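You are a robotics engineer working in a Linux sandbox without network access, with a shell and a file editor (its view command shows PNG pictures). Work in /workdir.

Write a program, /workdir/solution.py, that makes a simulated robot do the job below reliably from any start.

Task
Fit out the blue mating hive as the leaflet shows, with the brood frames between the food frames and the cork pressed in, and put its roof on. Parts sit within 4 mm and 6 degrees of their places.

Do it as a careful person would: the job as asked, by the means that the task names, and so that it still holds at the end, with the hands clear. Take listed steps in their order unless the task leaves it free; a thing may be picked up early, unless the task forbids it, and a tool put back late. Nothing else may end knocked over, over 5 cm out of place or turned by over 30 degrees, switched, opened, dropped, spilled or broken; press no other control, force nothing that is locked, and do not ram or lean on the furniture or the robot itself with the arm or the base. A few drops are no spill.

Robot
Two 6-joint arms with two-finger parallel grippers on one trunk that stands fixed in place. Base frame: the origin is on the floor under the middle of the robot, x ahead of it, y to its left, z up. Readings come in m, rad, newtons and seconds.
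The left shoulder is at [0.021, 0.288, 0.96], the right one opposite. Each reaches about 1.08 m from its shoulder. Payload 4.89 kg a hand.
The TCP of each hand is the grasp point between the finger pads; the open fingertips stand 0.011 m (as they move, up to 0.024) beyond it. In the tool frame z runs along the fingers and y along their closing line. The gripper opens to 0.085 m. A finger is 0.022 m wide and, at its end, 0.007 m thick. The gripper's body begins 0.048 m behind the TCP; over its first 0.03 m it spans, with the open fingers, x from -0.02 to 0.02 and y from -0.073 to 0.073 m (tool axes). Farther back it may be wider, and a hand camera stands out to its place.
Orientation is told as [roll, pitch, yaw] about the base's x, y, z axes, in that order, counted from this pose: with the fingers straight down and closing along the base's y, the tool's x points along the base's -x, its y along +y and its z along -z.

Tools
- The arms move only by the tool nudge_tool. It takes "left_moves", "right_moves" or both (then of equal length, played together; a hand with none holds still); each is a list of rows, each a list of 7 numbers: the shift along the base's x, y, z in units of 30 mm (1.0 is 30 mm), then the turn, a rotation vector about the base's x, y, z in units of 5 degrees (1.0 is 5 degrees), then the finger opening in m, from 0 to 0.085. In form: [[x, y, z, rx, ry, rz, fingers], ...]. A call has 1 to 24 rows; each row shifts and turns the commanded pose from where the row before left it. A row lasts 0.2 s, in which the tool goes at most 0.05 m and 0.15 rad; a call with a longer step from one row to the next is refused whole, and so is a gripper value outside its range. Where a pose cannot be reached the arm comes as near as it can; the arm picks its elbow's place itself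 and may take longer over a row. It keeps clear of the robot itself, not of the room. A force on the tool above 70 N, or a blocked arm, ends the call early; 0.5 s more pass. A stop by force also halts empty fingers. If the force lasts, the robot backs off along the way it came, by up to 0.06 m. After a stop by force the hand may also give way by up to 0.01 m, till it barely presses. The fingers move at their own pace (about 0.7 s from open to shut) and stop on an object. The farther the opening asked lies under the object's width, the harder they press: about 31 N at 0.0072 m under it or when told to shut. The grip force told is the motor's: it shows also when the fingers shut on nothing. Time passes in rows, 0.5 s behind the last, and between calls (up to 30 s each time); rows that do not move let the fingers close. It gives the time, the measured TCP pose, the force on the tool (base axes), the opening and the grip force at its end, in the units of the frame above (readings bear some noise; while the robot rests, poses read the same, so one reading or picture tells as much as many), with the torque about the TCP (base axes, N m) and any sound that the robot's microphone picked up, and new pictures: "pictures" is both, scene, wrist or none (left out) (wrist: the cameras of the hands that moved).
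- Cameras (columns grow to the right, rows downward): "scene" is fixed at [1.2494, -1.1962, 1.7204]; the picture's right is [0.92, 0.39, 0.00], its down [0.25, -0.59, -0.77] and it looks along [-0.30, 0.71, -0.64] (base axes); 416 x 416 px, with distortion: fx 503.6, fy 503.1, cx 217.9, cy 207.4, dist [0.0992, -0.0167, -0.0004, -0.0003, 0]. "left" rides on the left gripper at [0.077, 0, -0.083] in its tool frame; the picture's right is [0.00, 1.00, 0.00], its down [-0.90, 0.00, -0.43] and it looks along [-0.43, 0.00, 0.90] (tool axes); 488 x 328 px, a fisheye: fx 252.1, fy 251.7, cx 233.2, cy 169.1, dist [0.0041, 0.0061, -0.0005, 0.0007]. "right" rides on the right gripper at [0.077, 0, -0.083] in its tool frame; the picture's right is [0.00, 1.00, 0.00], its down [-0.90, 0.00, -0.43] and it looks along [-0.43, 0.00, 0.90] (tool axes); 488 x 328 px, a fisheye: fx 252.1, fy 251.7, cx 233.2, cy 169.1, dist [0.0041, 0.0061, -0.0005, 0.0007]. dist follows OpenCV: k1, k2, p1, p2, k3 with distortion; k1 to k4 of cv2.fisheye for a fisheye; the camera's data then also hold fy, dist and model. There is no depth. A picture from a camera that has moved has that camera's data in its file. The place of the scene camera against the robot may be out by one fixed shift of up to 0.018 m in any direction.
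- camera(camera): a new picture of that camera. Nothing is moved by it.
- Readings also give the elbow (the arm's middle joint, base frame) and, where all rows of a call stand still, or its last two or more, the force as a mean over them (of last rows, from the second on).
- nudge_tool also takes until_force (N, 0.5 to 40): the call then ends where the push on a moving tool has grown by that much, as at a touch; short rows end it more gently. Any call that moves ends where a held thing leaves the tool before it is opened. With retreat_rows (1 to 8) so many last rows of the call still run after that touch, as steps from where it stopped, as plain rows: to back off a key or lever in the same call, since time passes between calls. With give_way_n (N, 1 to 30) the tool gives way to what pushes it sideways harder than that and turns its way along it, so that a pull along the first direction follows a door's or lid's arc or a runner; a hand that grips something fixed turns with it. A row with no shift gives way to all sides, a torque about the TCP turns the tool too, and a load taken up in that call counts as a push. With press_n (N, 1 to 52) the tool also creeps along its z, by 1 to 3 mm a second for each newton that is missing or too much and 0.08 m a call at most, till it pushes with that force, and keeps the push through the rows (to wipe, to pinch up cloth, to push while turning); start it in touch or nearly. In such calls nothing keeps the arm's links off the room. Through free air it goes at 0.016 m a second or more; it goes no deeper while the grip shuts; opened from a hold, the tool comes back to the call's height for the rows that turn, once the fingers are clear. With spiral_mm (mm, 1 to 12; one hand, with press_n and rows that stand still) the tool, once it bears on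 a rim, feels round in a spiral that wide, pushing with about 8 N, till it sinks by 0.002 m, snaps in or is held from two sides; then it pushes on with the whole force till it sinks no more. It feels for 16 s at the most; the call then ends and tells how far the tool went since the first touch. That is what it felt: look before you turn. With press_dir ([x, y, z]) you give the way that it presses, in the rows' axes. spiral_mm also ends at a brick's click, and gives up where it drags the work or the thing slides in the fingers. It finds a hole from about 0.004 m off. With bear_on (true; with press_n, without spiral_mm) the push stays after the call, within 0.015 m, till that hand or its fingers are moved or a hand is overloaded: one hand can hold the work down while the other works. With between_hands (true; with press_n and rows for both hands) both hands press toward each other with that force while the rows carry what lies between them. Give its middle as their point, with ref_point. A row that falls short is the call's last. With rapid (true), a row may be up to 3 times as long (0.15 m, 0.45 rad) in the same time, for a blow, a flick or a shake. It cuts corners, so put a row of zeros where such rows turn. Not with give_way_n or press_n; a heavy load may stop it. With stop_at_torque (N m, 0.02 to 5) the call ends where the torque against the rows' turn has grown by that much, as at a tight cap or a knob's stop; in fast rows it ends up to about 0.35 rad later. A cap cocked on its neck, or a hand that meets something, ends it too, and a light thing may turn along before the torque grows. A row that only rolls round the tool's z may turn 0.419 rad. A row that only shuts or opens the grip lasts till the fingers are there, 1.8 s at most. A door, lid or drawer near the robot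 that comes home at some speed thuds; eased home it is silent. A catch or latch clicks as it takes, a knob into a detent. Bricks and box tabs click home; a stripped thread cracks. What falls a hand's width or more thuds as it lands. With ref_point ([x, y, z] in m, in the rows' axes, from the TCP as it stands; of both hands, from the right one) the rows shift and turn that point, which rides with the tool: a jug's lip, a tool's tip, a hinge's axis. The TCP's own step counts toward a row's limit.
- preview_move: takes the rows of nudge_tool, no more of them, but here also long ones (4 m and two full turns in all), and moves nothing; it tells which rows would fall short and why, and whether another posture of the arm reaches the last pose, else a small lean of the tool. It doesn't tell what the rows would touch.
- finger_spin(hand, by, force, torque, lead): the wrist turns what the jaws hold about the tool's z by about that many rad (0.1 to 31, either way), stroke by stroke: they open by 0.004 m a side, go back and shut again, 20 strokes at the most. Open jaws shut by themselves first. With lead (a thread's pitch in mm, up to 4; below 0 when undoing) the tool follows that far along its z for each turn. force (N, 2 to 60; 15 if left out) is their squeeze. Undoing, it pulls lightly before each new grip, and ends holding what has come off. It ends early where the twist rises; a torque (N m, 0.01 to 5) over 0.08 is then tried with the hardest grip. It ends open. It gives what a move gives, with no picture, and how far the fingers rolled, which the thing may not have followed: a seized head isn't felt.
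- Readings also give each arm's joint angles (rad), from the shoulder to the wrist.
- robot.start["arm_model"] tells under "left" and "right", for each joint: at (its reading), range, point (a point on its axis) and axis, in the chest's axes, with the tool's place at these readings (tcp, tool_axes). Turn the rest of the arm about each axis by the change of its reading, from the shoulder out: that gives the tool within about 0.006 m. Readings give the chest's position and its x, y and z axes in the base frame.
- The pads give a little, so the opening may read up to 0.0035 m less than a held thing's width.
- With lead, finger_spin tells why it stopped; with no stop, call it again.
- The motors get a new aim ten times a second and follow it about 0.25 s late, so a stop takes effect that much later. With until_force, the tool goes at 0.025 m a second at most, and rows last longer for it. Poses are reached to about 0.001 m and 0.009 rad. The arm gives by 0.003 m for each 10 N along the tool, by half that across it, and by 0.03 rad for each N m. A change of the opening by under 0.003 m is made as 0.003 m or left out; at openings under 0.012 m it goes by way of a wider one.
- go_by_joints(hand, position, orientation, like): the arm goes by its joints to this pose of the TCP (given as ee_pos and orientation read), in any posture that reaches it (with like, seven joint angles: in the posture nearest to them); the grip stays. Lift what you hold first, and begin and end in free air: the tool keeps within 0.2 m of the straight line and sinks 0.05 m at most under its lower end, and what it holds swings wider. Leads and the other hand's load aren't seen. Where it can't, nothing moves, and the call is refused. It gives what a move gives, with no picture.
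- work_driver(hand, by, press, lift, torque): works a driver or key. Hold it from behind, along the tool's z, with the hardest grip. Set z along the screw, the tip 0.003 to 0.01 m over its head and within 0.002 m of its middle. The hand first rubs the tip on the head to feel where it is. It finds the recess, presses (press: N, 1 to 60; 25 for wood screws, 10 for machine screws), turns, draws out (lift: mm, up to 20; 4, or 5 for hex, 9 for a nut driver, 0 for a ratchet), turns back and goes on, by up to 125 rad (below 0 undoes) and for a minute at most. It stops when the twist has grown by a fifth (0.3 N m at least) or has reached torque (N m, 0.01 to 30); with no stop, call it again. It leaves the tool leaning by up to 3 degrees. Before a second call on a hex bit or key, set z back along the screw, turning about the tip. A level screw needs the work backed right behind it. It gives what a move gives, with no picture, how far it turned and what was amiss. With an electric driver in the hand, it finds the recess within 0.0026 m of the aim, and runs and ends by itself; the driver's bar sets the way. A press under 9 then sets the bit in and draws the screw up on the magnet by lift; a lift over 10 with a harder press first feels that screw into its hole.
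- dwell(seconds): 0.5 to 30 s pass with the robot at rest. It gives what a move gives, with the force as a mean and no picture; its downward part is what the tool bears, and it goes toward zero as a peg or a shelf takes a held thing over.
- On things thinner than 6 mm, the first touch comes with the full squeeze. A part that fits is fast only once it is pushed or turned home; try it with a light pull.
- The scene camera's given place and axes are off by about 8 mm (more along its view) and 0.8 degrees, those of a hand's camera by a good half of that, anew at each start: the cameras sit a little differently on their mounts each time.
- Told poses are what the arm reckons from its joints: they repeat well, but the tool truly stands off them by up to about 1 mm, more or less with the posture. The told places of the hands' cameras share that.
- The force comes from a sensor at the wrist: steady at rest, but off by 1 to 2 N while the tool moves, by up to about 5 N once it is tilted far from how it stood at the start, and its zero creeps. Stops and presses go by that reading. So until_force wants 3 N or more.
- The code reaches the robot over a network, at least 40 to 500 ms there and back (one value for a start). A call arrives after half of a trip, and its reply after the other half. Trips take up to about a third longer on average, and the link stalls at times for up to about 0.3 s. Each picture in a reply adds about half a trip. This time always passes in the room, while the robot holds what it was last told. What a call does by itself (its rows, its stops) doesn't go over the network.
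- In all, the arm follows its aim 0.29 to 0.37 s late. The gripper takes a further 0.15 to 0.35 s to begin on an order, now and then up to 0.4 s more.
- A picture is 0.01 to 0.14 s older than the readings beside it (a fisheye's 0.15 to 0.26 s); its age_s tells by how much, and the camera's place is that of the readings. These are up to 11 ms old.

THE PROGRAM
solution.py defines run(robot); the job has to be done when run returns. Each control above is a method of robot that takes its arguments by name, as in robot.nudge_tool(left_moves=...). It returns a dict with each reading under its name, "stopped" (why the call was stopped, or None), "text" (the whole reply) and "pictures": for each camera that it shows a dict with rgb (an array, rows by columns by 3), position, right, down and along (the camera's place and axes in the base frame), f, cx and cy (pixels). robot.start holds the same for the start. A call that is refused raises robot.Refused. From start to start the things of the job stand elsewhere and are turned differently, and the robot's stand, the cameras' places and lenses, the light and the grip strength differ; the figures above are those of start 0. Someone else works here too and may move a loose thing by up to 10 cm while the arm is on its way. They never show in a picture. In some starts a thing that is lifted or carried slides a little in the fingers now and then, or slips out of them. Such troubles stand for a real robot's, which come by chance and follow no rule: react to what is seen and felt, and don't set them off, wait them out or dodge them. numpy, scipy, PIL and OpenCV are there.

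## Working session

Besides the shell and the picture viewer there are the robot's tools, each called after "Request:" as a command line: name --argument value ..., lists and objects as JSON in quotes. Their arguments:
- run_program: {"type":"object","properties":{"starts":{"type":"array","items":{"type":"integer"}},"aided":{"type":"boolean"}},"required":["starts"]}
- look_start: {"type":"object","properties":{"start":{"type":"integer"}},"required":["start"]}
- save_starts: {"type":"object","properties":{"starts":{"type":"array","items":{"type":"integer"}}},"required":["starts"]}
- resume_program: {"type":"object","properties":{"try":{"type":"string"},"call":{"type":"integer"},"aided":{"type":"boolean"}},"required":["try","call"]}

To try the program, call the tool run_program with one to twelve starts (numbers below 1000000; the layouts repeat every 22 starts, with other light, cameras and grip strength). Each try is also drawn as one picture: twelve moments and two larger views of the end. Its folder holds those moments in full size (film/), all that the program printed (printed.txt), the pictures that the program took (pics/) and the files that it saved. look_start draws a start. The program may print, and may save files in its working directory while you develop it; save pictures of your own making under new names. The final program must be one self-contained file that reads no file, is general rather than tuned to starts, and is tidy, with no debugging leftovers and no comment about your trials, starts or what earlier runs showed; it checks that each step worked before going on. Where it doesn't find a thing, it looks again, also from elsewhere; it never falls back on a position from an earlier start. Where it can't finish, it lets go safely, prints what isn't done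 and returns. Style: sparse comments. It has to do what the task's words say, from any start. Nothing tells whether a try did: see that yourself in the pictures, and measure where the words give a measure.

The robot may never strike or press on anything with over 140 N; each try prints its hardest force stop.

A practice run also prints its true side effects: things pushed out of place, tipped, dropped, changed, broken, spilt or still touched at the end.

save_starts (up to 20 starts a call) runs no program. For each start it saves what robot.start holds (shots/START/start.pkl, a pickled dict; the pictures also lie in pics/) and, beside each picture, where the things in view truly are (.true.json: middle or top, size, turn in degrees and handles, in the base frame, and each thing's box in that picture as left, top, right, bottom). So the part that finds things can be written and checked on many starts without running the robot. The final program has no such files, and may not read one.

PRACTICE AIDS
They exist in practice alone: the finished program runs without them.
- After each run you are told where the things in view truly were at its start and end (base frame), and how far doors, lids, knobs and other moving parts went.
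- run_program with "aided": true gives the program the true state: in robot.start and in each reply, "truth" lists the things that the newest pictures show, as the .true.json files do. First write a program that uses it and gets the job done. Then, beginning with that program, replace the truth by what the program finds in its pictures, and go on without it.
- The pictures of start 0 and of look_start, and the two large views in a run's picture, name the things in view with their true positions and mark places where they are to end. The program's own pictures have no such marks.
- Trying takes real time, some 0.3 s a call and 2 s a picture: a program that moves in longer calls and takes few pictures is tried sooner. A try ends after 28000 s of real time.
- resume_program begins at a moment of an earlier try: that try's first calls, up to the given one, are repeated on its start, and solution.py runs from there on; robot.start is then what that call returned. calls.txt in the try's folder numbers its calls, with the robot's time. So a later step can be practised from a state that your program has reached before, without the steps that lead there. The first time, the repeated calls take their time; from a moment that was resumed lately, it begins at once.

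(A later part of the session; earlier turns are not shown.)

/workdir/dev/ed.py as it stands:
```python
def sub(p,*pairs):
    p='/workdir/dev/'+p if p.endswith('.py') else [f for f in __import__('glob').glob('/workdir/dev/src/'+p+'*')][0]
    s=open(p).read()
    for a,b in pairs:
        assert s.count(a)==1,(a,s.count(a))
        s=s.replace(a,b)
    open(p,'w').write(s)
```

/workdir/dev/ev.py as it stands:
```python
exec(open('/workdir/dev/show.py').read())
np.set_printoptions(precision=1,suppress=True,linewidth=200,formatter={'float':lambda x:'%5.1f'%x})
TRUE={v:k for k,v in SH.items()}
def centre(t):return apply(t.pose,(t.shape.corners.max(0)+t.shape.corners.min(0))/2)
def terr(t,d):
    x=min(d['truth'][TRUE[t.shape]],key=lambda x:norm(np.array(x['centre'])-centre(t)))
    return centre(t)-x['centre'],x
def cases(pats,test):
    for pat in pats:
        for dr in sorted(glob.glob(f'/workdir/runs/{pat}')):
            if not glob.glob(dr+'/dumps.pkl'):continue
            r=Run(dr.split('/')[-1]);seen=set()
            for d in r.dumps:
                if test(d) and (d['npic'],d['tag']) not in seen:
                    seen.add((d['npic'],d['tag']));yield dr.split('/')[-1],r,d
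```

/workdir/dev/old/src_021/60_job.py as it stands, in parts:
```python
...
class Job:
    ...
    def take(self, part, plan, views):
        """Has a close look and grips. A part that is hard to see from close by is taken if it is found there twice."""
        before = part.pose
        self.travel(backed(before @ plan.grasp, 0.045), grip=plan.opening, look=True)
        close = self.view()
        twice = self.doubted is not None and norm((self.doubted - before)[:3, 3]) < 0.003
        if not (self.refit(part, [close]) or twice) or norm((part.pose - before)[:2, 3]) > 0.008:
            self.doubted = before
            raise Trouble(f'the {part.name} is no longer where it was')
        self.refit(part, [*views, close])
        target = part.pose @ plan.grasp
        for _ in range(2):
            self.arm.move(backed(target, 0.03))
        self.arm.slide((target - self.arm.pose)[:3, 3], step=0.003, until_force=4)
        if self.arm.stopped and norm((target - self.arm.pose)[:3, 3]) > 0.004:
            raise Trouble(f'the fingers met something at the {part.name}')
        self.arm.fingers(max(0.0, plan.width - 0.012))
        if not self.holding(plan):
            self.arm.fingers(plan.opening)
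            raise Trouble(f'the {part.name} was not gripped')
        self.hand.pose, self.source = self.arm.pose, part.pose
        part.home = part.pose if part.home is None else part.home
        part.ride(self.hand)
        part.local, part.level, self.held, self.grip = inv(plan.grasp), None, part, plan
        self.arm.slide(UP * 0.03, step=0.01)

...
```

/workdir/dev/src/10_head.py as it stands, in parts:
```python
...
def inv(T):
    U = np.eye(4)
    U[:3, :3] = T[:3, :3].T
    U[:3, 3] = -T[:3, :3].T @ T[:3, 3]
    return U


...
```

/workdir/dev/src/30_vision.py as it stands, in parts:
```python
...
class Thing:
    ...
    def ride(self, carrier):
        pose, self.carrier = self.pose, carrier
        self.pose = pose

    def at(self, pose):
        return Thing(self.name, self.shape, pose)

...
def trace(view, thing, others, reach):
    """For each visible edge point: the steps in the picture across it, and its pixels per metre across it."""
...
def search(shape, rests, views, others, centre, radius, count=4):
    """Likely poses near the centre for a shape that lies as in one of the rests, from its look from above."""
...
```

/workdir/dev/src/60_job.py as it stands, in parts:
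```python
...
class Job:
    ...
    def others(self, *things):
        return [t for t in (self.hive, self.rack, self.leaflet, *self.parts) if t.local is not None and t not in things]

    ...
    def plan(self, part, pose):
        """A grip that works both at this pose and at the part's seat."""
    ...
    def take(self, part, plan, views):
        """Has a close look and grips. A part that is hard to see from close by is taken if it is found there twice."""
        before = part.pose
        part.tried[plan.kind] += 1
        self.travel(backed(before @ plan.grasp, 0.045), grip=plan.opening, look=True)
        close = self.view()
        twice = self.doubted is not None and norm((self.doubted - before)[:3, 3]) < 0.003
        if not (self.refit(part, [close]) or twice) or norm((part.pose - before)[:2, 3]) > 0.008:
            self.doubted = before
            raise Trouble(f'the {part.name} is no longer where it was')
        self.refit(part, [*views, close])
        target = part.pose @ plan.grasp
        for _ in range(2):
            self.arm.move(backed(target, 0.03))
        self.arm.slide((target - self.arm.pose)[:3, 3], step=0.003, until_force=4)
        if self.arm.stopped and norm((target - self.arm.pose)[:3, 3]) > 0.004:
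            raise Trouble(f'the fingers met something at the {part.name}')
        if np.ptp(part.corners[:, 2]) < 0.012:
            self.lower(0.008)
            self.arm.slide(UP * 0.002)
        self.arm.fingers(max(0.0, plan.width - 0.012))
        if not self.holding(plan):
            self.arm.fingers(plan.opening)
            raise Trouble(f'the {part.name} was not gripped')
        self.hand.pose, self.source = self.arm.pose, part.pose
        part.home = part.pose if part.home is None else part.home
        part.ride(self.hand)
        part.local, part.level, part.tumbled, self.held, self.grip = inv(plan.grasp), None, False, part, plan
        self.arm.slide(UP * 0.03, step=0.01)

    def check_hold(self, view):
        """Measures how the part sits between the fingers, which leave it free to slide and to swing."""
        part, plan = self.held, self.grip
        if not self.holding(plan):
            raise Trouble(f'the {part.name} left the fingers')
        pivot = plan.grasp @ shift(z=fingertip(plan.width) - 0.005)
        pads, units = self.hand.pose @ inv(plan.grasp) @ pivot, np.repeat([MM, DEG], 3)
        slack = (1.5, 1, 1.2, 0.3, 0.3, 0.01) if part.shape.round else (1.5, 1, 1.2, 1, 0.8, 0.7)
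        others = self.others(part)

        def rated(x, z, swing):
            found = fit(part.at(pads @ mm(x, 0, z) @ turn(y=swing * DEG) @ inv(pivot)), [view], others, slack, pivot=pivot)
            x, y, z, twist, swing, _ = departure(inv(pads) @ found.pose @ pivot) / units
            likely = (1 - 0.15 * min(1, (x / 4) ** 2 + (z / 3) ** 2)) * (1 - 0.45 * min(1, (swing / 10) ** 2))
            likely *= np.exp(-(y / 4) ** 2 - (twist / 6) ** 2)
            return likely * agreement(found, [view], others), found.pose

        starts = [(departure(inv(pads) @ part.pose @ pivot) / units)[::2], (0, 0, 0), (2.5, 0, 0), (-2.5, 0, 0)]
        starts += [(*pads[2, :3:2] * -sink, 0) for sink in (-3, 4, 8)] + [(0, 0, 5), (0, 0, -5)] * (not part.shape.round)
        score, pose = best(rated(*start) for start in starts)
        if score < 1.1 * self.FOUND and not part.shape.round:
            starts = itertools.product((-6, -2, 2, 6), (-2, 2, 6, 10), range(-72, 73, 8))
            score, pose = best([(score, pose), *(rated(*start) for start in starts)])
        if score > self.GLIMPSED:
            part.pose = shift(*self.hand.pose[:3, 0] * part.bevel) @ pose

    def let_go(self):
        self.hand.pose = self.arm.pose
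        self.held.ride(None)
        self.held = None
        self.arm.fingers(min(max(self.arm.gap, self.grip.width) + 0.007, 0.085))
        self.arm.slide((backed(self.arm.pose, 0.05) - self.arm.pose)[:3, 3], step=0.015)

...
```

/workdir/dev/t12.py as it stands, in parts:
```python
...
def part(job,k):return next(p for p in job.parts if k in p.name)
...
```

```bash
cd /workdir; cat dev/src/30_vision.py
```

```text
# ---------------------------------------------------------------- seeing

def fingertip(gap):
    """How far the fingertips stand beyond the TCP."""
    return np.sqrt(0.05715 ** 2 - (gap / 2 - 0.005) ** 2) - 0.0325


@functools.cache
def gripper(gap_mm, camera=False):
    """The hand in the tool frame."""
    half, tip = gap_mm / 2, fingertip(gap_mm * MM) / MM
    solids = [block(40, 80, -95, -48, 'grey'), block(76, 80, -200, -95, 'grey')]
    solids += [box(60, 100, -22, 22, -115, -78, 'grey')] * camera
    for s in BOTH:
        solids += [block(22, 7, tip - 7, tip, 'grey', y=s * (half + 3.5)),
                   block(22, 13, tip - 37, tip - 7, 'grey', y=s * (half + 6.5)),
                   block(28, 34, tip - 62, tip - 37, 'grey', y=s * (half + 14)),
                   block(38, half + 30, -90, tip - 62, 'grey', y=s * (half / 2 + 28))]
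    return Shape(solids, pitch=4)


class Thing:
    """A shape at a pose. It moves along with what it rides on. Its level is its height if it is known to sit flat."""

    def __init__(self, name, shape, pose=None, level=None):
        self.name, self.shape, self.local, self.level, self.carrier = name, shape, pose, level, None

    @property
    def pose(self):
        return self.carrier.pose @ self.local if self.carrier else self.local

    @pose.setter
    def pose(self, T):
        self.local = inv(self.carrier.pose) @ T if self.carrier else T

    @property
    def corners(self):
        return apply(self.pose, self.shape.corners)

    @property
    def middle(self):
        return apply(self.pose, self.shape.middle)

    def ride(self, carrier):
        pose, self.carrier = self.pose, carrier
        self.pose = pose

    def at(self, pose):
        return Thing(self.name, self.shape, pose)

    def hides(self, eye, points):
        local = inv(self.pose)
        return self.shape.hides(apply(local, eye), apply(local, points))

    def clearance(self, other):
        """The gap between the two, exact enough when it is small."""
        a, b = self.corners, other.corners
        apart = np.maximum(a.min(0) - b.max(0), b.min(0) - a.max(0)).max()
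        if apart > 0.02:
            return apart
        T = inv(other.pose) @ self.pose
        return min(other.shape.gap(apply(T, self.shape.edges[:, :3])), self.shape.gap(apply(inv(T), other.shape.edges[:, :3])))


class View:
    """A picture. The mount, which may be shared and changed, corrects the camera's told place."""

    def __init__(self, picture, mount=None, hands=()):
        self.rgb = np.asarray(picture['rgb'], np.float32)
        self.lens = picture
        self.told = shift(*picture['position'])
        self.told[:3, :3] = Rotation.from_matrix(np.transpose([picture[k] for k in ('right', 'down', 'along')])).as_matrix()
        self.mount = np.eye(4) if mount is None else mount
        self.hands = list(hands)
        hue, saturation, value = cv2.split(cv2.cvtColor(cv2.GaussianBlur(self.rgb, (0, 0), 0.6), cv2.COLOR_RGB2HSV))
        glare = np.clip((value - 195) / 45, 0, 1)
        likeness = []
        for h0, h1, s0, s1, pales in COLOURS.values():
            h1, s0 = h1 + 22 * pales * glare, s0 * (1 - 0.55 * pales * glare)
            off_hue = np.maximum(abs((hue - (h0 + h1) / 2 + 180) % 360 - 180) - (h1 - h0) / 2, 0)
            off_saturation = np.maximum(np.maximum(s0 - saturation, saturation - s1), 0)
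            likeness.append(np.exp(-(off_hue / (3 + 0.12 * (h1 - h0))) ** 2 - (off_saturation / 0.08) ** 2))
        dark, blown = (80 - value) / 70, (np.median(self.rgb, -1) - 225) / 35
        self.likeness = np.maximum(likeness, np.clip(np.maximum(dark, blown), 0, 0.6)).astype(np.float32)

    @property
    def pose(self):
        return self.told @ self.mount

    def moved(self, T):
        """The same camera and hand after a motion, to foresee what it will show."""
        view = copy.copy(self)
        view.told, view.hands = T @ self.told, [thing.at(T @ thing.pose) for thing in self.hands]
        return view

    def project(self, points):
        x, y, z = np.moveaxis(apply(inv(self.pose), points), -1, 0)
        k = self.lens['dist']
        if self.lens['model'] == 'fisheye':
            r = np.hypot(x, y) + 1e-12
            t = np.arctan2(r, z)
            s = t * np.polyval([*k[::-1], 1], t * t) / r
            u, v = x * s, y * s
        else:
            x, y = x / z, y / z
            r2 = np.minimum(x * x + y * y, 1)
            s = np.polyval([k[4], k[1], k[0], 1], r2)
            u = x * s + 2 * k[2] * x * y + k[3] * (r2 + 2 * x * x)
            v = y * s + 2 * k[3] * x * y + k[2] * (r2 + 2 * y * y)
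        return np.stack([self.lens['f'] * u + self.lens['cx'], self.lens['fy'] * v + self.lens['cy']], -1).astype(np.float32)

    def shows(self, points, owner=None, others=()):
        """Which points of the owner are in sight. What they merely touch does not hide them."""
        uv = self.project(points)
        seen = ((uv > 3) & (uv < np.array(self.rgb.shape[1::-1]) - 4)).all(-1)
        seen &= norm(uv - [self.lens['cx'], self.lens['cy']]) < 1.02 * self.lens['f']
        eye = self.pose[:3, 3]
        rays = unit(points - eye)
        for thing in [*self.hands, *others, *[owner] * bool(owner)]:
            corners = thing.corners
            middle = corners.mean(0)
            near = seen & (norm(np.cross(middle - eye, rays)) < norm(corners - middle).max())
            seen[near] = ~thing.hides(eye, (points - rays * 0.003 * (thing in others))[near])
        return seen

    def like(self, uv, codes, rise=1.0):
        """How well the pixels match the colours with these codes. A face that does not look up may be tinged."""
        col, row = (np.clip(np.rint(uv[..., i]).astype(int), 0, self.rgb.shape[1 - i] - 1) for i in (0, 1))
        return np.maximum(self.likeness[codes.astype(int), row, col], 0.35 * (1 - np.clip(rise, 0, 1)))


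Trace = collections.namedtuple('Trace', 'place strength share points pull outline')


def sample(image, uv):
    return cv2.remap(image, uv, None, cv2.INTER_LINEAR, borderMode=cv2.BORDER_REPLICATE)


def trace(view, thing, others, reach):
    """For each visible edge point: the steps in the picture across it, and its pixels per metre across it."""
    E, R, eye = thing.shape.edges, thing.pose[:3, :3], view.pose[:3, 3]
    points = apply(thing.pose, E[:, :3])
    along, n, m = (E[:, i:i + 3] @ R.T for i in (3, 6, 9))
    ray = unit(points - eye)
    front = np.stack([(n * ray).sum(1), (m * ray).sum(1)]) < 0
    outline = front[0] != front[1]
    keep = (outline | front[0] & ((n * m).sum(1) < 0.7)) & (norm(np.cross(along, ray)) > 0.25)
    keep[keep] = view.shows(points[keep], thing, others)
    if not keep.any():
        return None
    points, outline, codes = points[keep], outline[keep, None], E[keep, 12, None]
    across = unit(np.cross(along, ray))[keep]
    across *= np.where((across * (n + m)[keep]).sum(1) < 0, -1, 1)[:, None]
    pixel = norm(points - eye)[:, None] / view.lens['f']
    offsets = np.arange(-reach - 2, reach + 2.1, 0.5)
    line = points[:, None] + (across * pixel)[:, None] * offsets[:, None]
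    aside = (unit(np.cross(ray[keep], across)) * pixel)[:, None]
    uv = view.project(line)
    colour = (sample(view.rgb, uv) + sample(view.rgb, view.project(line + aside))
              + sample(view.rgb, view.project(line - aside))) / 3
    slope = norm(colour[:, 2:] - colour[:, :-2]) / (colour[:, 1:-1].mean(-1) + 60)
    before, here, after = slope[:, 2:-4], slope[:, 3:-3], slope[:, 4:-2]
    inner = view.like(uv[:, :-8], codes, np.where(front[0], n[:, 2], m[:, 2])[keep, None])
    outer = view.like(uv[:, 8:], codes)
    match = np.where(outline, (0.2 + 0.8 * inner) * (1 - 0.4 * outer), 0.1 + 0.3 * (inner + outer))
    strength = ((here >= before) & (here > after)) * here ** 2 / (here ** 2 + 0.08 ** 2) * match
    place = offsets[4:-4] + 0.25 * np.clip((after - before) / np.maximum(2 * here - before - after, 1e-6), -1, 1)
    share = np.minimum(thing.shape.pitch * norm(np.cross(along, ray))[keep, None] / pixel / 4, 1)
    return Trace(place, strength, share, points, across / pixel, outline[:, 0])


def leverage(traced, frame):
    """How small shifts and turns in the frame's axes move the traced edges."""
    return np.c_[traced.pull @ frame[:3, :3], np.cross(traced.points - frame[:3, 3], traced.pull) @ frame[:3, :3]]


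def nudge(delta):
    return shift(*delta[:3]) @ turn(*delta[3:])


def departure(T):
    return np.r_[T[:3, 3], rotvec(T)]


def fit(thing, views, others, slack, reaches=(6, 4, 3, 2), pivot=None, calibrate=False):
    """Lays the thing's edges on those in the pictures; slack is its doubt in mm and degrees, in the base's or the pivot's axes."""
    found = thing.at(thing.pose)
    if pivot is None:
        pivot = inv(thing.pose) @ shift(*thing.pose[:3, 3])
    doubt = np.r_[slack, [4, 4, 8, 0.5, 0.5, 0.5] if calibrate else [1e-3] * 6] * np.tile(np.repeat([MM, DEG], 3), 2)
    for reach in reaches:
        rows = [(t.place, t.strength, t.share, np.c_[leverage(t, found.pose @ pivot), -leverage(t, view.pose)])
                for view in views if (t := trace(view, found, others, reach))]
        if not rows:
            break
        place, strength, share, slopes = map(np.concatenate, zip(*rows))
        gone = np.r_[departure(inv(thing.pose @ pivot) @ found.pose @ pivot), departure(views[0].mount) * calibrate]
        delta = np.zeros(12)
        for width in np.geomspace(reach / 2, max(0.6, reach / 6), 8):
            weight = strength * np.exp(-0.5 * ((place - (slopes @ delta)[:, None]) / width) ** 2)
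            weight *= share / (weight.sum(1, keepdims=True) + 0.3) / (2 * width) ** 2
            delta = np.linalg.solve(slopes.T * weight.sum(1) @ slopes + np.diag(doubt ** -2),
                                    slopes.T @ (weight * place).sum(1) - gone / doubt ** 2)
        found.pose = found.pose @ pivot @ nudge(delta[:6]) @ inv(pivot)
        if calibrate:
            views[0].mount[:] = views[0].mount @ nudge(delta[6:])
    return found


def agreement(thing, views, others=()):
    """How well the pictures bear out the thing's outline and colour, from 0 to 1."""
    edge, face, facing = [], [], 0
    for view in views:
        if t := trace(view, thing, others, 2):
            edge += list((t.strength * np.exp(-0.5 * (t.place / 1.2) ** 2)).max(1)[t.outline])
        skin = thing.shape.skin
        points, normals = apply(thing.pose, skin[:, :3]), skin[:, 3:6] @ thing.pose[:3, :3].T
        seen = (normals * unit(view.pose[:3, 3] - points)).sum(1) > 0.2
        facing += seen.sum()
        seen[seen] = view.shows(points[seen], thing, others)
        face += list(view.like(view.project(points[seen]), skin[seen, 6], normals[seen, 2]))
    return np.mean(edge) * np.mean(face) * min(1, 8 * len(face) / facing) if edge and face else 0.0


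def search(shape, rests, views, others, centre, radius, count=4):
    """Likely poses near the centre for a shape that lies as in one of the rests, from its look from above."""
    rests = [shift(*-apply(rest, shape.middle)[:2]) @ rest for rest in rests]
    extent = max(norm(apply(rest, shape.corners)[:, :2]).max() for rest in rests)
    cell = np.clip(extent / 15, 2 * MM, 6 * MM)
    n, pad = int(radius / cell), int(extent / cell) + 2
    axis = np.arange(-n - pad, n + pad + 1) * cell
    ground = np.stack(np.meshgrid(axis + centre[0], axis + centre[1], indexing='ij'), -1)

    @functools.cache
    def layer(level):
        points = np.dstack([ground, np.full(ground.shape[:2], level * cell)])
        coarse = points[::4, ::4]
        seen = [cv2.resize(view.shows(coarse.reshape(-1, 3), None, others).reshape(coarse.shape[:2]).astype(np.float32),
                           points.shape[:2]) > 0.99 for view in views]
        return [view.project(points) for view in views], np.array(seen)

    def blend(maps, seen):
        return (((np.array(maps) * seen).sum(0) + 0.02) / (seen.sum(0) + 0.1)).astype(np.float32)

    @functools.cache
    def colour_map(level, code):
        places, seen = layer(level)
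        return blend([view.like(uv, np.array(code)) for view, uv in zip(views, places)], seen)

    @functools.cache
    def step_map(level, eighth):
        places, seen = layer(level)
        d = 1.3 * np.array([-np.sin(eighth * np.pi / 8), np.cos(eighth * np.pi / 8)])
        maps = []
        for view, uv in zip(views, places):
            flat = cv2.GaussianBlur(sample(view.rgb, uv), (0, 0), 0.6)
            a, b = (cv2.warpAffine(flat, np.array([[1, 0, s * d[1]], [0, 1, s * d[0]]]), flat.shape[:2]) for s in BOTH)
            step = norm(a - b) / (flat.mean(-1) + 60)
            maps.append(step ** 2 / (step ** 2 + 0.25 ** 2))
        return blend(maps, seen)

    def gather(source, points, kinds):
        total = 0
        for (i, j), z, kind in zip(np.rint(points[:, :2] / cell).astype(int) + pad, points[:, 2], kinds):
            total = total + source(round(z / cell), kind)[i:i + 2 * n + 1, j:j + 2 * n + 1]
        return total / len(points)

    found = []
    for rest in rests:
        up = rest[2, :3]
        skin, edges = shape.from_above(up)
        turns = 72 if not shape.round else 1 if abs(up[2]) > 0.99 else 24
        poses = [turn(z=2 * np.pi * k / turns) @ rest for k in range(turns)]
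        scores = []
        for T in poses:
            along = edges[:, 3:6] @ T[:3, :3].T
            eighths = np.rint(np.arctan2(along[:, 1], along[:, 0]) * 8 / np.pi).astype(int) % 8
            scores.append(gather(colour_map, apply(T, skin[:, :3]), skin[:, 6]) * gather(step_map, apply(T, edges[:, :3]), eighths))
        scores = np.array(scores)
        for _ in range(count):
            k, i, j = np.unravel_index(scores.argmax(), scores.shape)
            found.append((scores[k, i, j], shift(*ground[i + pad, j + pad]) @ poses[k]))
            scores[np.arange(k - 4, k + 5) % turns, max(i - 4, 0):i + 5, max(j - 4, 0):j + 5] = 0
    return [pose for _, pose in sorted(found, key=first, reverse=True)]


def rated_fits(thing, poses, views, others, slack, **options):
    """The agreement and the pose of each fit that begins at one of these poses and is not on a twin of the thing."""
    twins = [other.middle for other in others if other.shape is thing.shape]
    fits = [fit(thing.at(pose), views, others, slack, **options) for pose in poses]
    return [(agreement(found, views, others), found.pose) for found in fits
            if all(norm(found.middle - twin) > 0.012 for twin in twins)]


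def best(rated):
    return max(rated, key=first, default=(0, None))
```

```bash
cd /workdir; sed -n 252,272p dev/src/60_job.py | cut -c1-200; cat dev/src/40_arm.py; cat dev/build.sh dev/lg.sh dev/inj.sh
```

```text
                yield pose

    def find(self, part, doubt=False):
        """Looks till the part is seen; if it is not where it was, then from all sides. Gives the pictures that show it."""
        views = [] if part.local is None or doubt else self.look_from(*self.outlooks(part)[:1])
        if views and self.refit(part, views, self.FOUND):
            return views
        found = [(0, None, None, None)]
        for part.pose in self.leads(part):
            views = self.look_from(*self.outlooks(part))
            found += [(*rated, views) for rated in self.rummage(part, views, part.middle, 0.03)]
            if best(found)[0] > self.FOUND:
                break
        score, pose, tumbled, views = best(found)
        if score < self.GLIMPSED:
            raise Hopeless(f'the {part.name} was not found')
        part.pose, part.tumbled = pose, tumbled
        return views

    # -------- planning a grip



# ---------------------------------------------------------------- the arm

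class Arm:
    ROLL_LIMIT = 170 * DEG
    SPARE = 0.005

    def __init__(self, robot, side):
        self.robot, self.side = robot, side
        model = robot.start['arm_model'][side]
        point, axis = np.array(model['point']), np.array(model['axis'])
        tcp, tool_z = np.array(model['tcp']), np.array(model['tool_axes'][2])
        self.base = point[0] + robot.start['chest position']
        self.offset = (point[5] - point[0]) @ axis[1]
        self.upper = norm(np.cross(point[3] - point[1], axis[1]))
        self.fore = norm(np.cross(point[4] - point[3], axis[1]))
        self.wrist = abs((point[6] - point[5]) @ axis[5])
        self.tool = (tcp - point[5]) @ tool_z
        self.grip = 0.085
        self.read(robot.start)

    def read(self, reply):
        self.reply = reply
        self.pose = shift(*reply[self.side + '_ee_pos'])
        self.pose[:3, :3] = Rotation.from_euler('xyz', reply[self.side + '_orientation']).as_matrix() @ DOWN[:3, :3]
        self.gap = reply[self.side + '_finger_gap']
        self.force = np.array(reply.get(self.side + '_mean force', reply[self.side + '_force']))
        self.stopped = reply['stopped']

    def wrist_joints(self, T):
        """The middles of the wrist's housings at a tool pose, from the hand inward, and the arm's bearing."""
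        last = T[:3, 3] - self.tool * T[:3, 2]
        w = last - self.base
        bearing = np.arctan2(w[1], w[0]) - np.arcsin(np.clip(self.offset / norm(w[:2]), -1, 1))
        side = np.array([-np.sin(bearing), np.cos(bearing), 0])
        middle = last - self.wrist * unit(np.cross(T[:3, 2], side))
        return np.array([last, middle, middle - self.offset * side]), bearing

    def posture(self, T):
        """Spare reach, the wrist's roll and the arm's bearing at a tool pose."""
        (last, middle, inner), bearing = self.wrist_joints(T)
        roll = np.arctan2(np.cross(middle - last, T[:3, 0]) @ T[:3, 2], (middle - last) @ T[:3, 0])
        return self.upper + self.fore - norm(inner - self.base), roll, bearing

    def reaches(self, *poses, spare=SPARE):
        for T in poses:
            left, roll, _ = self.posture(T)
            cramped = T[0, 3] < 0.25 or norm((self.wrist_joints(T)[0][2] - self.base)[:2]) < 0.2
            if left <= spare or abs(roll) > self.ROLL_LIMIT or cramped:
                return False
        return True

    def outward(self, point):
        return unit((point - self.base) * [1, 1, 0])

    def drawn_in(self, T):
        """The pose moved toward the shoulder as far as it takes to reach it."""
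        inward = -self.outward(T[:3, 3])
        while (spare := self.posture(T)[0]) < self.SPARE:
            T = shift(*inward * (self.SPARE - spare + MM)) @ T
        return T

    def heading(self, T):
        """A pose as position, yaw counted within the wrist's range, and swing."""
        _, roll, bearing = self.posture(T)
        yaw = bearing - roll + wrap(yaw_of(T @ DOWN) - bearing + roll)
        return np.r_[T[:3, 3], yaw, rotvec(turn(z=-yaw) @ T @ DOWN)[:2]]

    def line(self, A, B, step=0.04):
        a, b = self.heading(A), self.heading(B)
        n = max(1, int(np.ceil(max(norm(b[:3] - a[:3]) / step, norm(b[3:] - a[3:]) / 0.13))))
        states = [a + (b - a) * k / n for k in range(1, n + 1)]
        return [shift(*s[:3]) @ turn(z=s[3]) @ turn(s[4], s[5]) @ DOWN for s in states]

    def send(self, steps, hold=0, look=False, **options):
        """Plays (shift, rotation vector) steps; stops at the first call that is cut short."""
        rows = [[*map(float, d / 0.03), *map(float, w / (5 * DEG)), float(self.grip)] for d, w in steps]
        rows += [[0.0] * 6 + [float(self.grip)]] * max(hold, 2 * look)
        for i in range(0, len(rows), 24):
            if look and i + 24 >= len(rows):
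                options['pictures'] = 'wrist'
            self.read(self.robot.nudge_tool(**{self.side + '_moves': rows[i:i + 24]}, **options))
            if 'left the tool' in (self.stopped or ''):
                raise Trouble('it slipped out of the fingers')
            if self.stopped:
                break

    def move(self, *poses, grip=None, step=0.04, **options):
        if grip is not None:
            self.grip = grip
        path = [self.pose]
        for T in poses:
            path += self.line(path[-1], T, step)
        self.send([(B[:3, 3] - A[:3, 3], rotvec(B @ inv(A))) for A, B in zip(path, path[1:])], **options)

    def slide(self, d, step=0.02, **options):
        """A straight shift of the commanded pose."""
        n = max(1, int(np.ceil(norm(d) / step)))
        self.send([(np.asarray(d) / n, np.zeros(3))] * n, **options)

    def fingers(self, grip, **options):
        self.grip = grip
        self.send([], hold=4, **options)
#!/bin/bash
cd /workdir; cat dev/src/[0-8]*.py $@ > solution.py; python3 -m py_compile solution.py && wc -l solution.py
#!/bin/bash
# usage: lg.sh run from to [grep]
awk -F'[][]' -v a=$2 -v b=$3 '($2+0)>=a && ($2+0)<=b' /workdir/runs/$1/log.txt | grep -E "${4:-.}" | sed 's/ at \[[^]]*\]//; s/  */ /g; s/frame //' | cut -c1-170
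#!/bin/bash
# inj.sh "{'slide':1}" seed
cd /workdir; sed "s/^INJECT = {}/INJECT = $1/; s/^SKIP = False/SKIP = True/; s/^SEED = 0/SEED = ${2:-0}/" dev/debug.py > /tmp/dbg.py; dev/build.sh /tmp/dbg.py
```

```bash
cd /workdir; cat dev/t13.py; cat dev/t12.py; ls runs | tail -15; ls runs/025_start52 | head
```

```text
__name__='x';exec(open('/workdir/dev/t12.py').read())
import collections
S=collections.defaultdict(list);keys=sys.argv[2].split(',')
for name,r,d in cases(sys.argv[1].split(','),lambda d:d['tag'].startswith('hold') and any(k in d['tag'] for k in keys)):
    job=job_at(r,d);p=next(p for p in job.parts if p.name==d['held']);job.grip=Plan(*d["grip"][:3],None,d["grip"][-1]);job.held=p
    job.hand.pose=d['tool'];job.arm.gap=d['gap'];p.pose=d['tool']@inv(job.grip.grasp);v=r.view(d)
    t=time.time();job.check_hold(v);t=time.time()-t
    e,x=terr(p,d);bias=terr(job.hive,d)[0];e=(e-bias*[1,1,0])*1000;sc=agreement(p,[v],job.others(p));te=tilt_of(p.pose)/DEG-x['tilt']
    S[p.name.split()[-1]].append((sc,t,abs(te),norm(e[:2]),abs(e[2])))
    if abs(te)>3 or norm(e)>4.5:print(name,d['call'],p.name,'%.2f'%sc,e,'%.0f/%d'%(tilt_of(p.pose)/DEG,x['tilt']),departure(p.local@job.grip.grasp if 0 else inv(d['tool'])@p.pose@job.grip.grasp)*[1e3,1e3,1e3,57,57,57])
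for k,v in S.items():v=np.array(v);print(k,len(v),'score',np.percentile(v[:,0]*100,[0,10,50]),'wide',(v[:,1]>2).mean().round(2),'tilt',np.percentile(v[:,2],[50,90]),'xy',np.percentile(v[:,3],[50,90]))
exec(open('/workdir/dev/ev.py').read())
import time
class Fake:
    def __init__(s,n):s.start=pickle.load(open(f'/workdir/shots/{n}/start.pkl','rb'))
def job_at(r,d):
    job=Job(Fake(0))
    job.rack.shape=RACK
    for t in (job.hive,job.rack,job.leaflet,*job.parts):
        if t.name in d['poses']:t.pose=d['poses'][t.name]
    C=np.concatenate([t.corners for t in job.others()]);job.table=ConvexHull(C[C[:,2]<TABLE+.03,:2]).equations
    return job
def part(job,k):return next(p for p in job.parts if k in p.name)
if __name__=='__main__':
    r=Run('021_start1');d=r.get(241);job=job_at(r,d);c=part(job,'cork')
    t=time.time();pl=job.plan(c,c.pose);print(pl and tilt_of(pl.grasp@DOWN)/DEG,time.time()-t)
    V=[r.view(r.get(k)) for k in (293,294,295,296)];d=r.get(295);job=job_at(r,d);c=part(job,'cork')
    for rad in (0.03,0.2):
        t=time.time();R=job.rummage(c,V,c.middle,rad);print(time.time()-t)
        for s,P,tum in R[:4]:print('%.2f'%s,tum,terr(c.at(P),d)[0]*1000,tilt_of(P)/DEG)
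def last_views(r,d,n):
    V=[]
    for k in range(d['npic']-n+1,d['npic']+1):V.append(view_of(r.pics[k][0],d['mount'].copy(),round(d['gap']*1000)))
    return V
024_start51
024_start52
024_start53
025_start45
025_start52
025_start54
025_start55
025_start56
025_start58
025_start59
025_start61
025_start62
025_start63
025_start64
025_start65
calls.txt
dumps.pkl
film
film.png
log.txt
pics
printed.txt
solution.py
```

```bash
cd /workdir; for f in runs/02[1-5]_*/log.txt; do awk -v f=$(basename $(dirname $f)) '/plan /{p=$0} /hold score/{print f, $0}' $f; done | python3 -c "
import sys,re
n=0
for l in sys.stdin:
    m=re.search(r'(\S+) \[(\d+)\].*score (\S+) gap (\S+) slip \[(.*?)\] \[(.*?)\] (\S+)s at.*tilt (\S+) \| err \[(.*?)\].*truetilt (\S+)',l)
    if not m: continue
    n+=1
    rot=[float(x) for x in m[6].split()]
    if max(map(abs,rot))>7 or abs(float(m[8])-float(m[10]))>6: print(m[1],m[2],'sc',m[3],'gap',m[4],'slip',m[5].split(),rot,'tilt',m[8],'true',m[10])
print(n)
" | cut -c1-170
```

```text
021_start1 256 sc 0.08 gap 31.6 slip ['0.', '0.', '0.'] [0.0, 0.0, 0.0] tilt 0.3 true 49
021_start1 259 sc 0.07 gap 31.6 slip ['0.', '0.', '0.'] [0.0, 0.0, 0.0] tilt 0.2 true 49
022_start2 299 sc 0.26 gap 19.6 slip ['11.5', '1.', '12.1'] [0.0, -32.0, 0.0] tilt 31.9 true 1
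022_start2 302 sc 0.22 gap 19.6 slip ['10.5', '0.9', '13.7'] [0.0, -32.0, 0.0] tilt 0.1 true 33
022_start2 306 sc 0.20 gap 19.6 slip ['10.6', '0.5', '13.5'] [0.0, -32.0, 0.0] tilt 0.1 true 33
022_start2 310 sc 0.18 gap 19.6 slip ['10.8', '0.6', '13.1'] [0.0, -32.0, 0.0] tilt 0.1 true 33
022_start2 314 sc 0.19 gap 19.6 slip ['10.3', '0.8', '13.6'] [0.0, -32.0, 0.0] tilt 0.2 true 33
022_start2 319 sc 0.18 gap 19.6 slip ['10.5', '0.6', '13.3'] [0.0, -32.0, 0.0] tilt 0.3 true 33
022_start6 207 sc 0.24 gap 30.0 slip ['-2.2', '-0.9', '9.9'] [-0.5, 32.9, 0.8] tilt 32.7 true 62
022_start6 210 sc 0.33 gap 30.0 slip ['-1.9', '-0.3', '13.4'] [-1.1, 31.2, 0.5] tilt 90.6 true 60
022_start8 14 sc 0.40 gap 28.1 slip ['3.1', '0.2', '8.1'] [0.0, -31.9, -0.0] tilt 36.0 true 4
022_start8 17 sc 0.31 gap 28.1 slip ['2.8', '0.5', '8.'] [0.1, -31.9, -0.1] tilt 12.8 true 19
022_start8 365 sc 0.11 gap 29.3 slip ['0.', '0.', '0.'] [0.0, 0.0, 0.0] tilt 0.2 true 53
022_start8 368 sc 0.12 gap 29.3 slip ['0.', '0.', '0.'] [0.0, 0.0, 0.0] tilt 0.4 true 53
022_start8 372 sc 0.19 gap 29.3 slip ['-16.9', '0.', '13.'] [-0.0, 32.0, 0.0] tilt 32.3 true 53
022_start9 23 sc 0.39 gap 28.1 slip ['3.1', '-0.1', '8.2'] [-0.1, -31.8, 0.1] tilt 35.8 true 5
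022_start9 26 sc 0.16 gap 28.1 slip ['3.1', '-0.1', '8.2'] [-0.1, -31.8, 0.1] tilt 12.9 true 18
024_start35 68 sc 0.40 gap 25.9 slip ['-2.4', '0.4', '-1.3'] [0.1, 7.6, -0.2] tilt 7.7 true 2
024_start52 17 sc 0.37 gap 28.1 slip ['3.1', '0.1', '2.9'] [0.1, -15.9, -0.0] tilt 21.0 true 5
025_start52 17 sc 0.65 gap 28.1 slip ['3.6', '0.3', '8.7'] [0.1, -32.0, -0.1] tilt 37.3 true 5
025_start62 18 sc 0.62 gap 28.1 slip ['6.5', '0.2', '0.1'] [0.0, -24.0, 0.0] tilt 28.6 true 4
025_start62 85 sc 0.80 gap 28.1 slip ['18.8', '0.2', '16.4'] [0.0, -64.0, 0.2] tilt 68.3 true 5
859
```

```bash
cd /workdir; cat dev/ev.py | head -60; dev/lg.sh 025_start52 10 30
```

```text
exec(open('/workdir/dev/show.py').read())
np.set_printoptions(precision=1,suppress=True,linewidth=200,formatter={'float':lambda x:'%5.1f'%x})
TRUE={v:k for k,v in SH.items()}
def centre(t):return apply(t.pose,(t.shape.corners.max(0)+t.shape.corners.min(0))/2)
def terr(t,d):
    x=min(d['truth'][TRUE[t.shape]],key=lambda x:norm(np.array(x['centre'])-centre(t)))
    return centre(t)-x['centre'],x
def cases(pats,test):
    for pat in pats:
        for dr in sorted(glob.glob(f'/workdir/runs/{pat}')):
            if not glob.glob(dr+'/dumps.pkl'):continue
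            r=Run(dr.split('/')[-1]);seen=set()
            for d in r.dumps:
                if test(d) and (d['npic'],d['tag']) not in seen:
                    seen.add((d['npic'],d['tag']));yield dr.split('/')[-1],r,d
[13] fetched entrance slide True gap 28.1
[14] hold score 0.39 gap 28.1 slip [0.8 0.6 0.4] [ 0.2 0.5 -0.1] 0.3s yaw -47.1 tilt 3.5 | err [-0.7 0.6 0.9] dyaw -0.1 truetilt 4
[14] match hive True score 0.55 yaw -47.3 tilt 0.1 | err [ 0.3 1. -0.4] dyaw -0.3 truetilt 0
[17] hold score 0.65 gap 28.1 slip [3.6 0.3 8.7] [ 0.1 -32. -0.1] 11.4s yaw -47.1 tilt 37.3 | err [13.7 13.6 4.5] dyaw -0.1 truetilt 5
[17] match hive True score 0.51 yaw -47.2 tilt 0.0 | err [0.1 0.9 0.1] dyaw -0.2 truetilt 0
[19] lower stopped False part-seat [-0.5 1.2 24.1] force [ 0. -0.4 0.7]
[22] match hive True score 0.47 yaw -47.3 tilt 0.0 | err [ 0.3 1.1 -0.1] dyaw -0.3 truetilt 0
[22] match entrance slide False score 0.06 yaw -47.2 tilt 13.4 | err [ 7.3 45.4 59.1] dyaw -88.2 truetilt 90
[23] match hive True score 0.54 yaw -47.3 tilt 0.1 | err [-0. 1.1 -0.1] dyaw -0.3 truetilt 0
[23] match entrance slide False score 0.09 yaw -47.2 tilt 13.3 | err [ 7. 45.4 59.1] dyaw -88.2 truetilt 90
[24] match hive True score 0.56 yaw -47.3 tilt 0.1 | err [0.1 1.1 0. ] dyaw -0.3 truetilt 0
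[24] match entrance slide False score 0.09 yaw -47.2 tilt 13.3 | err [ 7.2 45.4 59.4] dyaw -88.2 truetilt 90
[24] NOT SEATED entrance slide 26.9 [-0.5 1.2 24.1]
[24] attempt TROUBLE the entrance slide does not sit right
[26] match hive True score 0.54 yaw -47.2 tilt 0.1 | err [0. 0.4 0.1] dyaw -0.2 truetilt 0
[27] match entrance slide False score 0.07 yaw -47.1 tilt 13.3 | err [ 7.1 44.7 59.4] dyaw -88.1 truetilt 90
```

```bash
cd /workdir; cat dev/p.py dev/m.py | head -70; ls runs/025_start52/pics | head -40 | tr '\n' ' '; ls -la runs/025_start52/dumps.pkl runs/025_start62/dumps.pkl
```

```text
exec(open('/workdir/dev/show.py').read())
# p.py cols zoom pad run:call:names ...
cols,z,pad=map(int,sys.argv[1:4]);ims=[]
for a in sys.argv[4:]:
    pat,call,names=a.split(':');r=Run(pat)
    for c in call.split(','):ims.append(pic(r,int(c),names.split(','),z=z,pad=pad,crop=pad>0))
tile(ims,cols)
# m.py run cols idx...  (right-camera pictures by index)
import cv2,glob,sys,numpy as np
fs=sorted(glob.glob(f'/workdir/runs/{sys.argv[1]}/pics/*_right.png'));cols=int(sys.argv[2])
ims=[]
for i in sys.argv[3:]:
    im=cv2.imread(fs[int(i)]);cv2.putText(im,i,(3,14),0,.5,(0,255,0),1);ims.append(im)
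ims+=[ims[0]*0]*(-len(ims)%cols)
cv2.imwrite('/workdir/view/m.png',np.vstack([np.hstack(ims[i:i+cols]) for i in range(0,len(ims),cols)]))
000_left.json 000_left.png 000_right.json 000_right.png 000_scene.json 000_scene.png 002_right.json 002_right.png 004_right.json 004_right.png 005_right.json 005_right.png 007_right.json 007_right.png 008_right.json 008_right.png 010_right.json 010_right.png 012_right.json 012_right.png 020_right.json 020_right.png 025_right.json 025_right.png 032_right.json 032_right.png 033_right.json 033_right.png 035_right.json 035_right.png 036_right.json 036_right.png 038_right.json 038_right.png 039_right.json 039_right.png 041_right.json 041_right.png 042_right.json 042_right.png -rw-r--r-- 1 agent agent 0 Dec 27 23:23 runs/025_start52/dumps.pkl
-rw-r--r-- 1 agent agent 0 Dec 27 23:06 runs/025_start62/dumps.pkl
```

```bash
cd /workdir; cat dev/show.py | head -50; head -22 runs/025_start52/calls.txt | cut -c1-150; python3 dev/p.py 2 2 60 024_start52:14,17:slide 022_start8:14,17:slide
```

```text
import sys,glob,json,importlib;sys.path.insert(0,'/workdir/dev');sys.path.insert(0,'/workdir')
import numpy as np,cv2
exec(open('/workdir/dev/src/10_head.py').read())
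for f in sorted(glob.glob('/workdir/dev/src/[2-8]*.py')):exec(compile(open(f).read(),f,'exec'))
from cam import load
from truth import truth
def tile(ims,cols,out='/workdir/view/m.png'):
    H=max(i.shape[0] for i in ims);W=max(i.shape[1] for i in ims)
    rows=-(-len(ims)//cols);o=np.zeros((rows*H,cols*W,3),np.uint8)
    for k,i in enumerate(ims):o[k//cols*H:k//cols*H+i.shape[0],k%cols*W:k%cols*W+i.shape[1]]=i
    cv2.imwrite(out,o)
SH={'hive body':HIVE,'frame feeder':FEEDER,'queen excluder':EXCLUDER,'food frame':FOOD,'brood frame':BROOD,'feeder lid':LID,'entrance slide':SLIDE,'inner cover':COVER,'queen cell holder':HOLDER,'hive roof':ROOF,'vent cork':CORK,'frame rack':RACK}
def tpose(t):
    s=SH[t['name']];c=(s.corners.max(0)+s.corners.min(0))/2
    if t['name']=='frame rack':c[:2]=0
    return shift(*t['centre'])@turn(z=t['yaw']*DEG)@shift(*-c)
CAM=np.eye(4);CAM[:3,:3]=np.array([[0,1,0],[-0.9025,0,-0.4307],[-0.4307,0,0.9025]]).T;CAM[:3,3]=0.077,0,-0.083
def view_of(path,mount=None,gap=85):
    p=load(path);v=View(p,mount)
    if 'scene' not in path:v.hands=[Thing('hand',gripper(gap),v.told@inv(CAM))]
    return v
def rundir(s):return sorted(glob.glob(f'/workdir/runs/01[01]_start{s}'))[0]
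def survey(s,mount):return [view_of(f[:-4],mount) for f in sorted(glob.glob(rundir(s)+'/pics/*_right.png'))[1:]]
def things_of(s):
    out={}
    for t in sorted(truth(s%22),key=lambda t:t['centre'][0]):
        if t['name'] in SH:
            n=t['name']+('2' if t['name'] in out else '')
            out[n]=Thing(n,SH[t['name']],tpose(t));out[n].truth=t
    return out
def draw(view,things,others=(),z=3,pad=15,crop=True,dots=True):
    im=cv2.resize(view.rgb[:,:,::-1].astype(np.uint8),None,fx=z,fy=z,interpolation=cv2.INTER_CUBIC);U=[]
    for t in things:
        E=t.shape.edges;P=apply(t.pose,E[:,:3]);R=t.pose[:3,:3];ray=P-view.pose[:3,3]
        n,m=E[:,6:9]@R.T,E[:,9:12]@R.T;a,b=(n*ray).sum(1)<0,(m*ray).sum(1)<0
        k=(a!=b)|a&((n*m).sum(1)<.7)
        h=view.hands
        if t in h:view.hands=[]
        k[k]=view.shows(P[k],t,[o for o in others if o.name!=t.name]);view.hands=h
        uv=(view.project(P[k])+.5)*z-.5;U.append(uv)
        for (u,v),o in zip(uv,(a!=b)[k]):
            if dots:im[int(round(v)):int(round(v))+2,int(round(u)):int(round(u))+2]=(255,0,255) if o else (0,255,255)
    U=np.concatenate(U)
    if crop and len(U):
        a=np.maximum(U.min(0)-pad*z,0).astype(int);b=(U.max(0)+pad*z).astype(int);im=im[a[1]:b[1],a[0]:b[0]]
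    return im
def err(a,b):
    d=departure(inv(b)@a);return np.r_[d[:3]/MM,d[3:]/DEG]
np.set_printoptions(precision=2,suppress=True,linewidth=200)
import pickle
1 3.0 s nudge_tool
2 10.7 s nudge_tool
3 15.1 s nudge_tool
4 19.6 s nudge_tool
5 24.0 s nudge_tool
6 37.1 s nudge_tool
7 47.5 s nudge_tool
8 51.7 s nudge_tool
9 52.9 s nudge_tool
10 53.8 s nudge_tool
11 56.4 s nudge_tool
12 58.4 s nudge_tool
13 59.7 s nudge_tool
14 63.4 s nudge_tool
15 65.0 s nudge_tool
16 69.8 s nudge_tool
17 70.9 s nudge_tool
18 84.0 s nudge_tool
19 86.7 s nudge_tool
20 88.7 s nudge_tool
21 90.2 s nudge_tool
22 92.1 s nudge_tool
```

View /workdir/view/m.png

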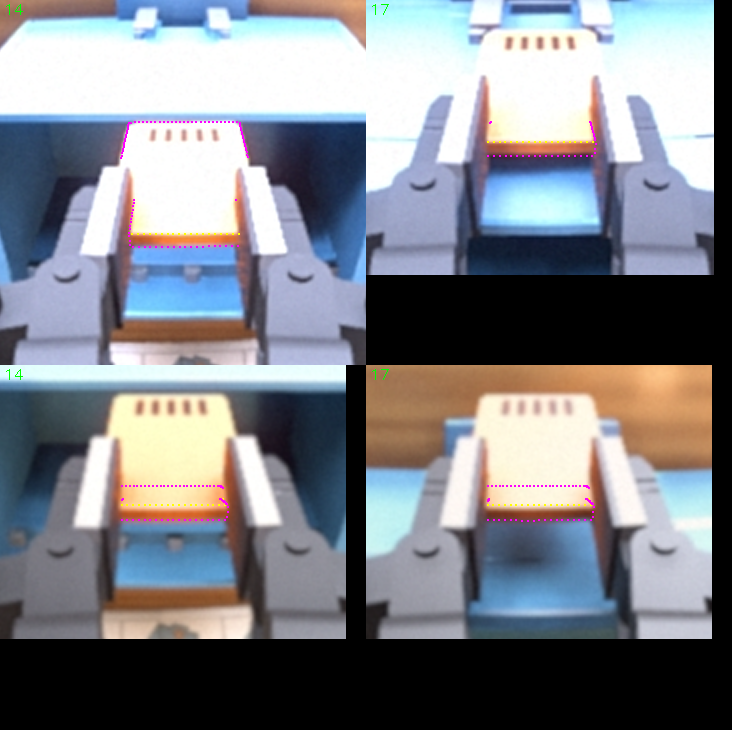

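```bash
cd /workdir; cp -r dev/src dev/old/src_025; python3 - <<'E'
import sys;sys.path.insert(0,'/workdir/dev')
from ed import sub
sub('60',
("        part.local, part.level, part.tumbled, self.held, self.grip = inv(plan.grasp), None, False, part, plan\n",
 "        part.local, part.level, self.held, self.grip = inv(plan.grasp), None, part, plan\n"),
("""        self.held.ride(None)
        self.held = None
""","""        self.held.ride(None)
        self.held.tumbled, self.held = False, None
"""),
("""        others = self.others(part)

        def rated(x, z, swing):
""","""        others = self.others(part)

        def outline(pose):
            traced = trace(view, part.at(pose), others, 2)
            return 1 + (traced.outline.sum() if traced else 0)

        def rated(x, z, swing):
"""),
("""            likely *= np.exp(-(y / 4) ** 2 - (twist / 6) ** 2)
""","""            likely *= np.exp(-(y / 4) ** 2 - (twist / 6) ** 2) * min(1, 1.2 * outline(found.pose) / outline(pads @ inv(pivot)))
"""),
("        if score < 1.1 * self.FOUND and not part.shape.round:","        if part.tumbled and score < 1.1 * self.FOUND and not part.shape.round:"),
)
E
time python3 dev/t13.py '022*,024*' slide,lid,roof 2>&1 | tail -20
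```

```text
022_start2 792 roof 0.57 [ -5.8   0.9  -0.6] 1/1 [ -7.0   0.1   2.4   0.4   0.7  -0.3]
022_start2 795 roof 0.54 [ -5.5  -2.0  -0.1] 1/0 [ -8.5   0.5   4.2   0.4   0.2  -0.4]
022_start6 15 entrance slide 0.76 [  2.9   2.2   0.4] 8/4 [  2.4   0.1   0.2  -0.5  -3.7  -0.1]
022_start6 18 entrance slide 0.63 [  2.7   2.0   0.0] 6/2 [  2.6  -0.3   0.3  -0.7  -3.8   0.0]
022_start9 171 feeder lid 0.51 [  0.9  -0.2  -0.3] 6/2 [  0.3   0.1   1.1   0.7  -5.6  -0.3]
024_start35 76 feeder lid 0.40 [ -1.7  -0.7   1.0] 6/2 [  1.9  -0.2  -0.5  -0.0  -5.4  -0.1]
024_start35 253 roof 0.19 [  5.0   0.4   3.2] 3/0 [  5.5  -0.7   5.6  -0.6  -0.6  -0.0]
024_start35 257 roof 0.11 [  4.1   1.0  11.3] 2/0 [ -0.0  -0.0   0.0   0.0  -0.0   0.0]
024_start35 262 roof 0.09 [  3.2  -0.0  14.4] 3/0 [ -0.0   0.0  -0.0   0.0  -0.0   0.0]
024_start35 266 roof 0.10 [  3.5  -0.2  13.8] 3/0 [ -0.0   0.0   0.0  -0.0   0.0  -0.0]
024_start35 271 roof 0.10 [  3.7   0.3  13.8] 3/1 [  0.0  -0.0   0.0  -0.0  -0.0  -0.0]
024_start35 275 roof 0.09 [  3.6   0.4  13.6] 3/0 [  0.0  -0.0   0.0  -0.0  -0.0  -0.0]
024_start35 279 roof 0.08 [  3.2   0.4  13.6] 2/1 [  0.0  -0.0   0.0   0.0  -0.0  -0.0]
024_start35 284 roof 0.10 [  3.0  -0.1  14.2] 3/1 [  0.0   0.0  -0.0  -0.0  -0.0   0.0]
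024_start35 288 roof 0.29 [  1.2   0.3   4.4] 3/1 [  7.3  -0.3   6.0  -2.0   0.7  -0.2]
024_start53 321 roof 0.54 [ -5.3   0.1  -1.2] 1/0 [  2.4   0.4  -0.9   0.5  -0.1   0.0]
lid 36 score [ 28.1  38.9  52.1] wide 0.0 tilt [  0.9   2.6] xy [  1.0   1.7]
roof 37 score [  8.3   9.8  46.6] wide 0.0 tilt [  0.5   2.3] xy [  1.5   4.5]
slide 30 score [ 20.6  36.5  67.7] wide 0.0 tilt [  0.4   0.9] xy [  0.8   2.0]
real	0m54.824s
user	0m54.279s
sys	0m0.656s
```

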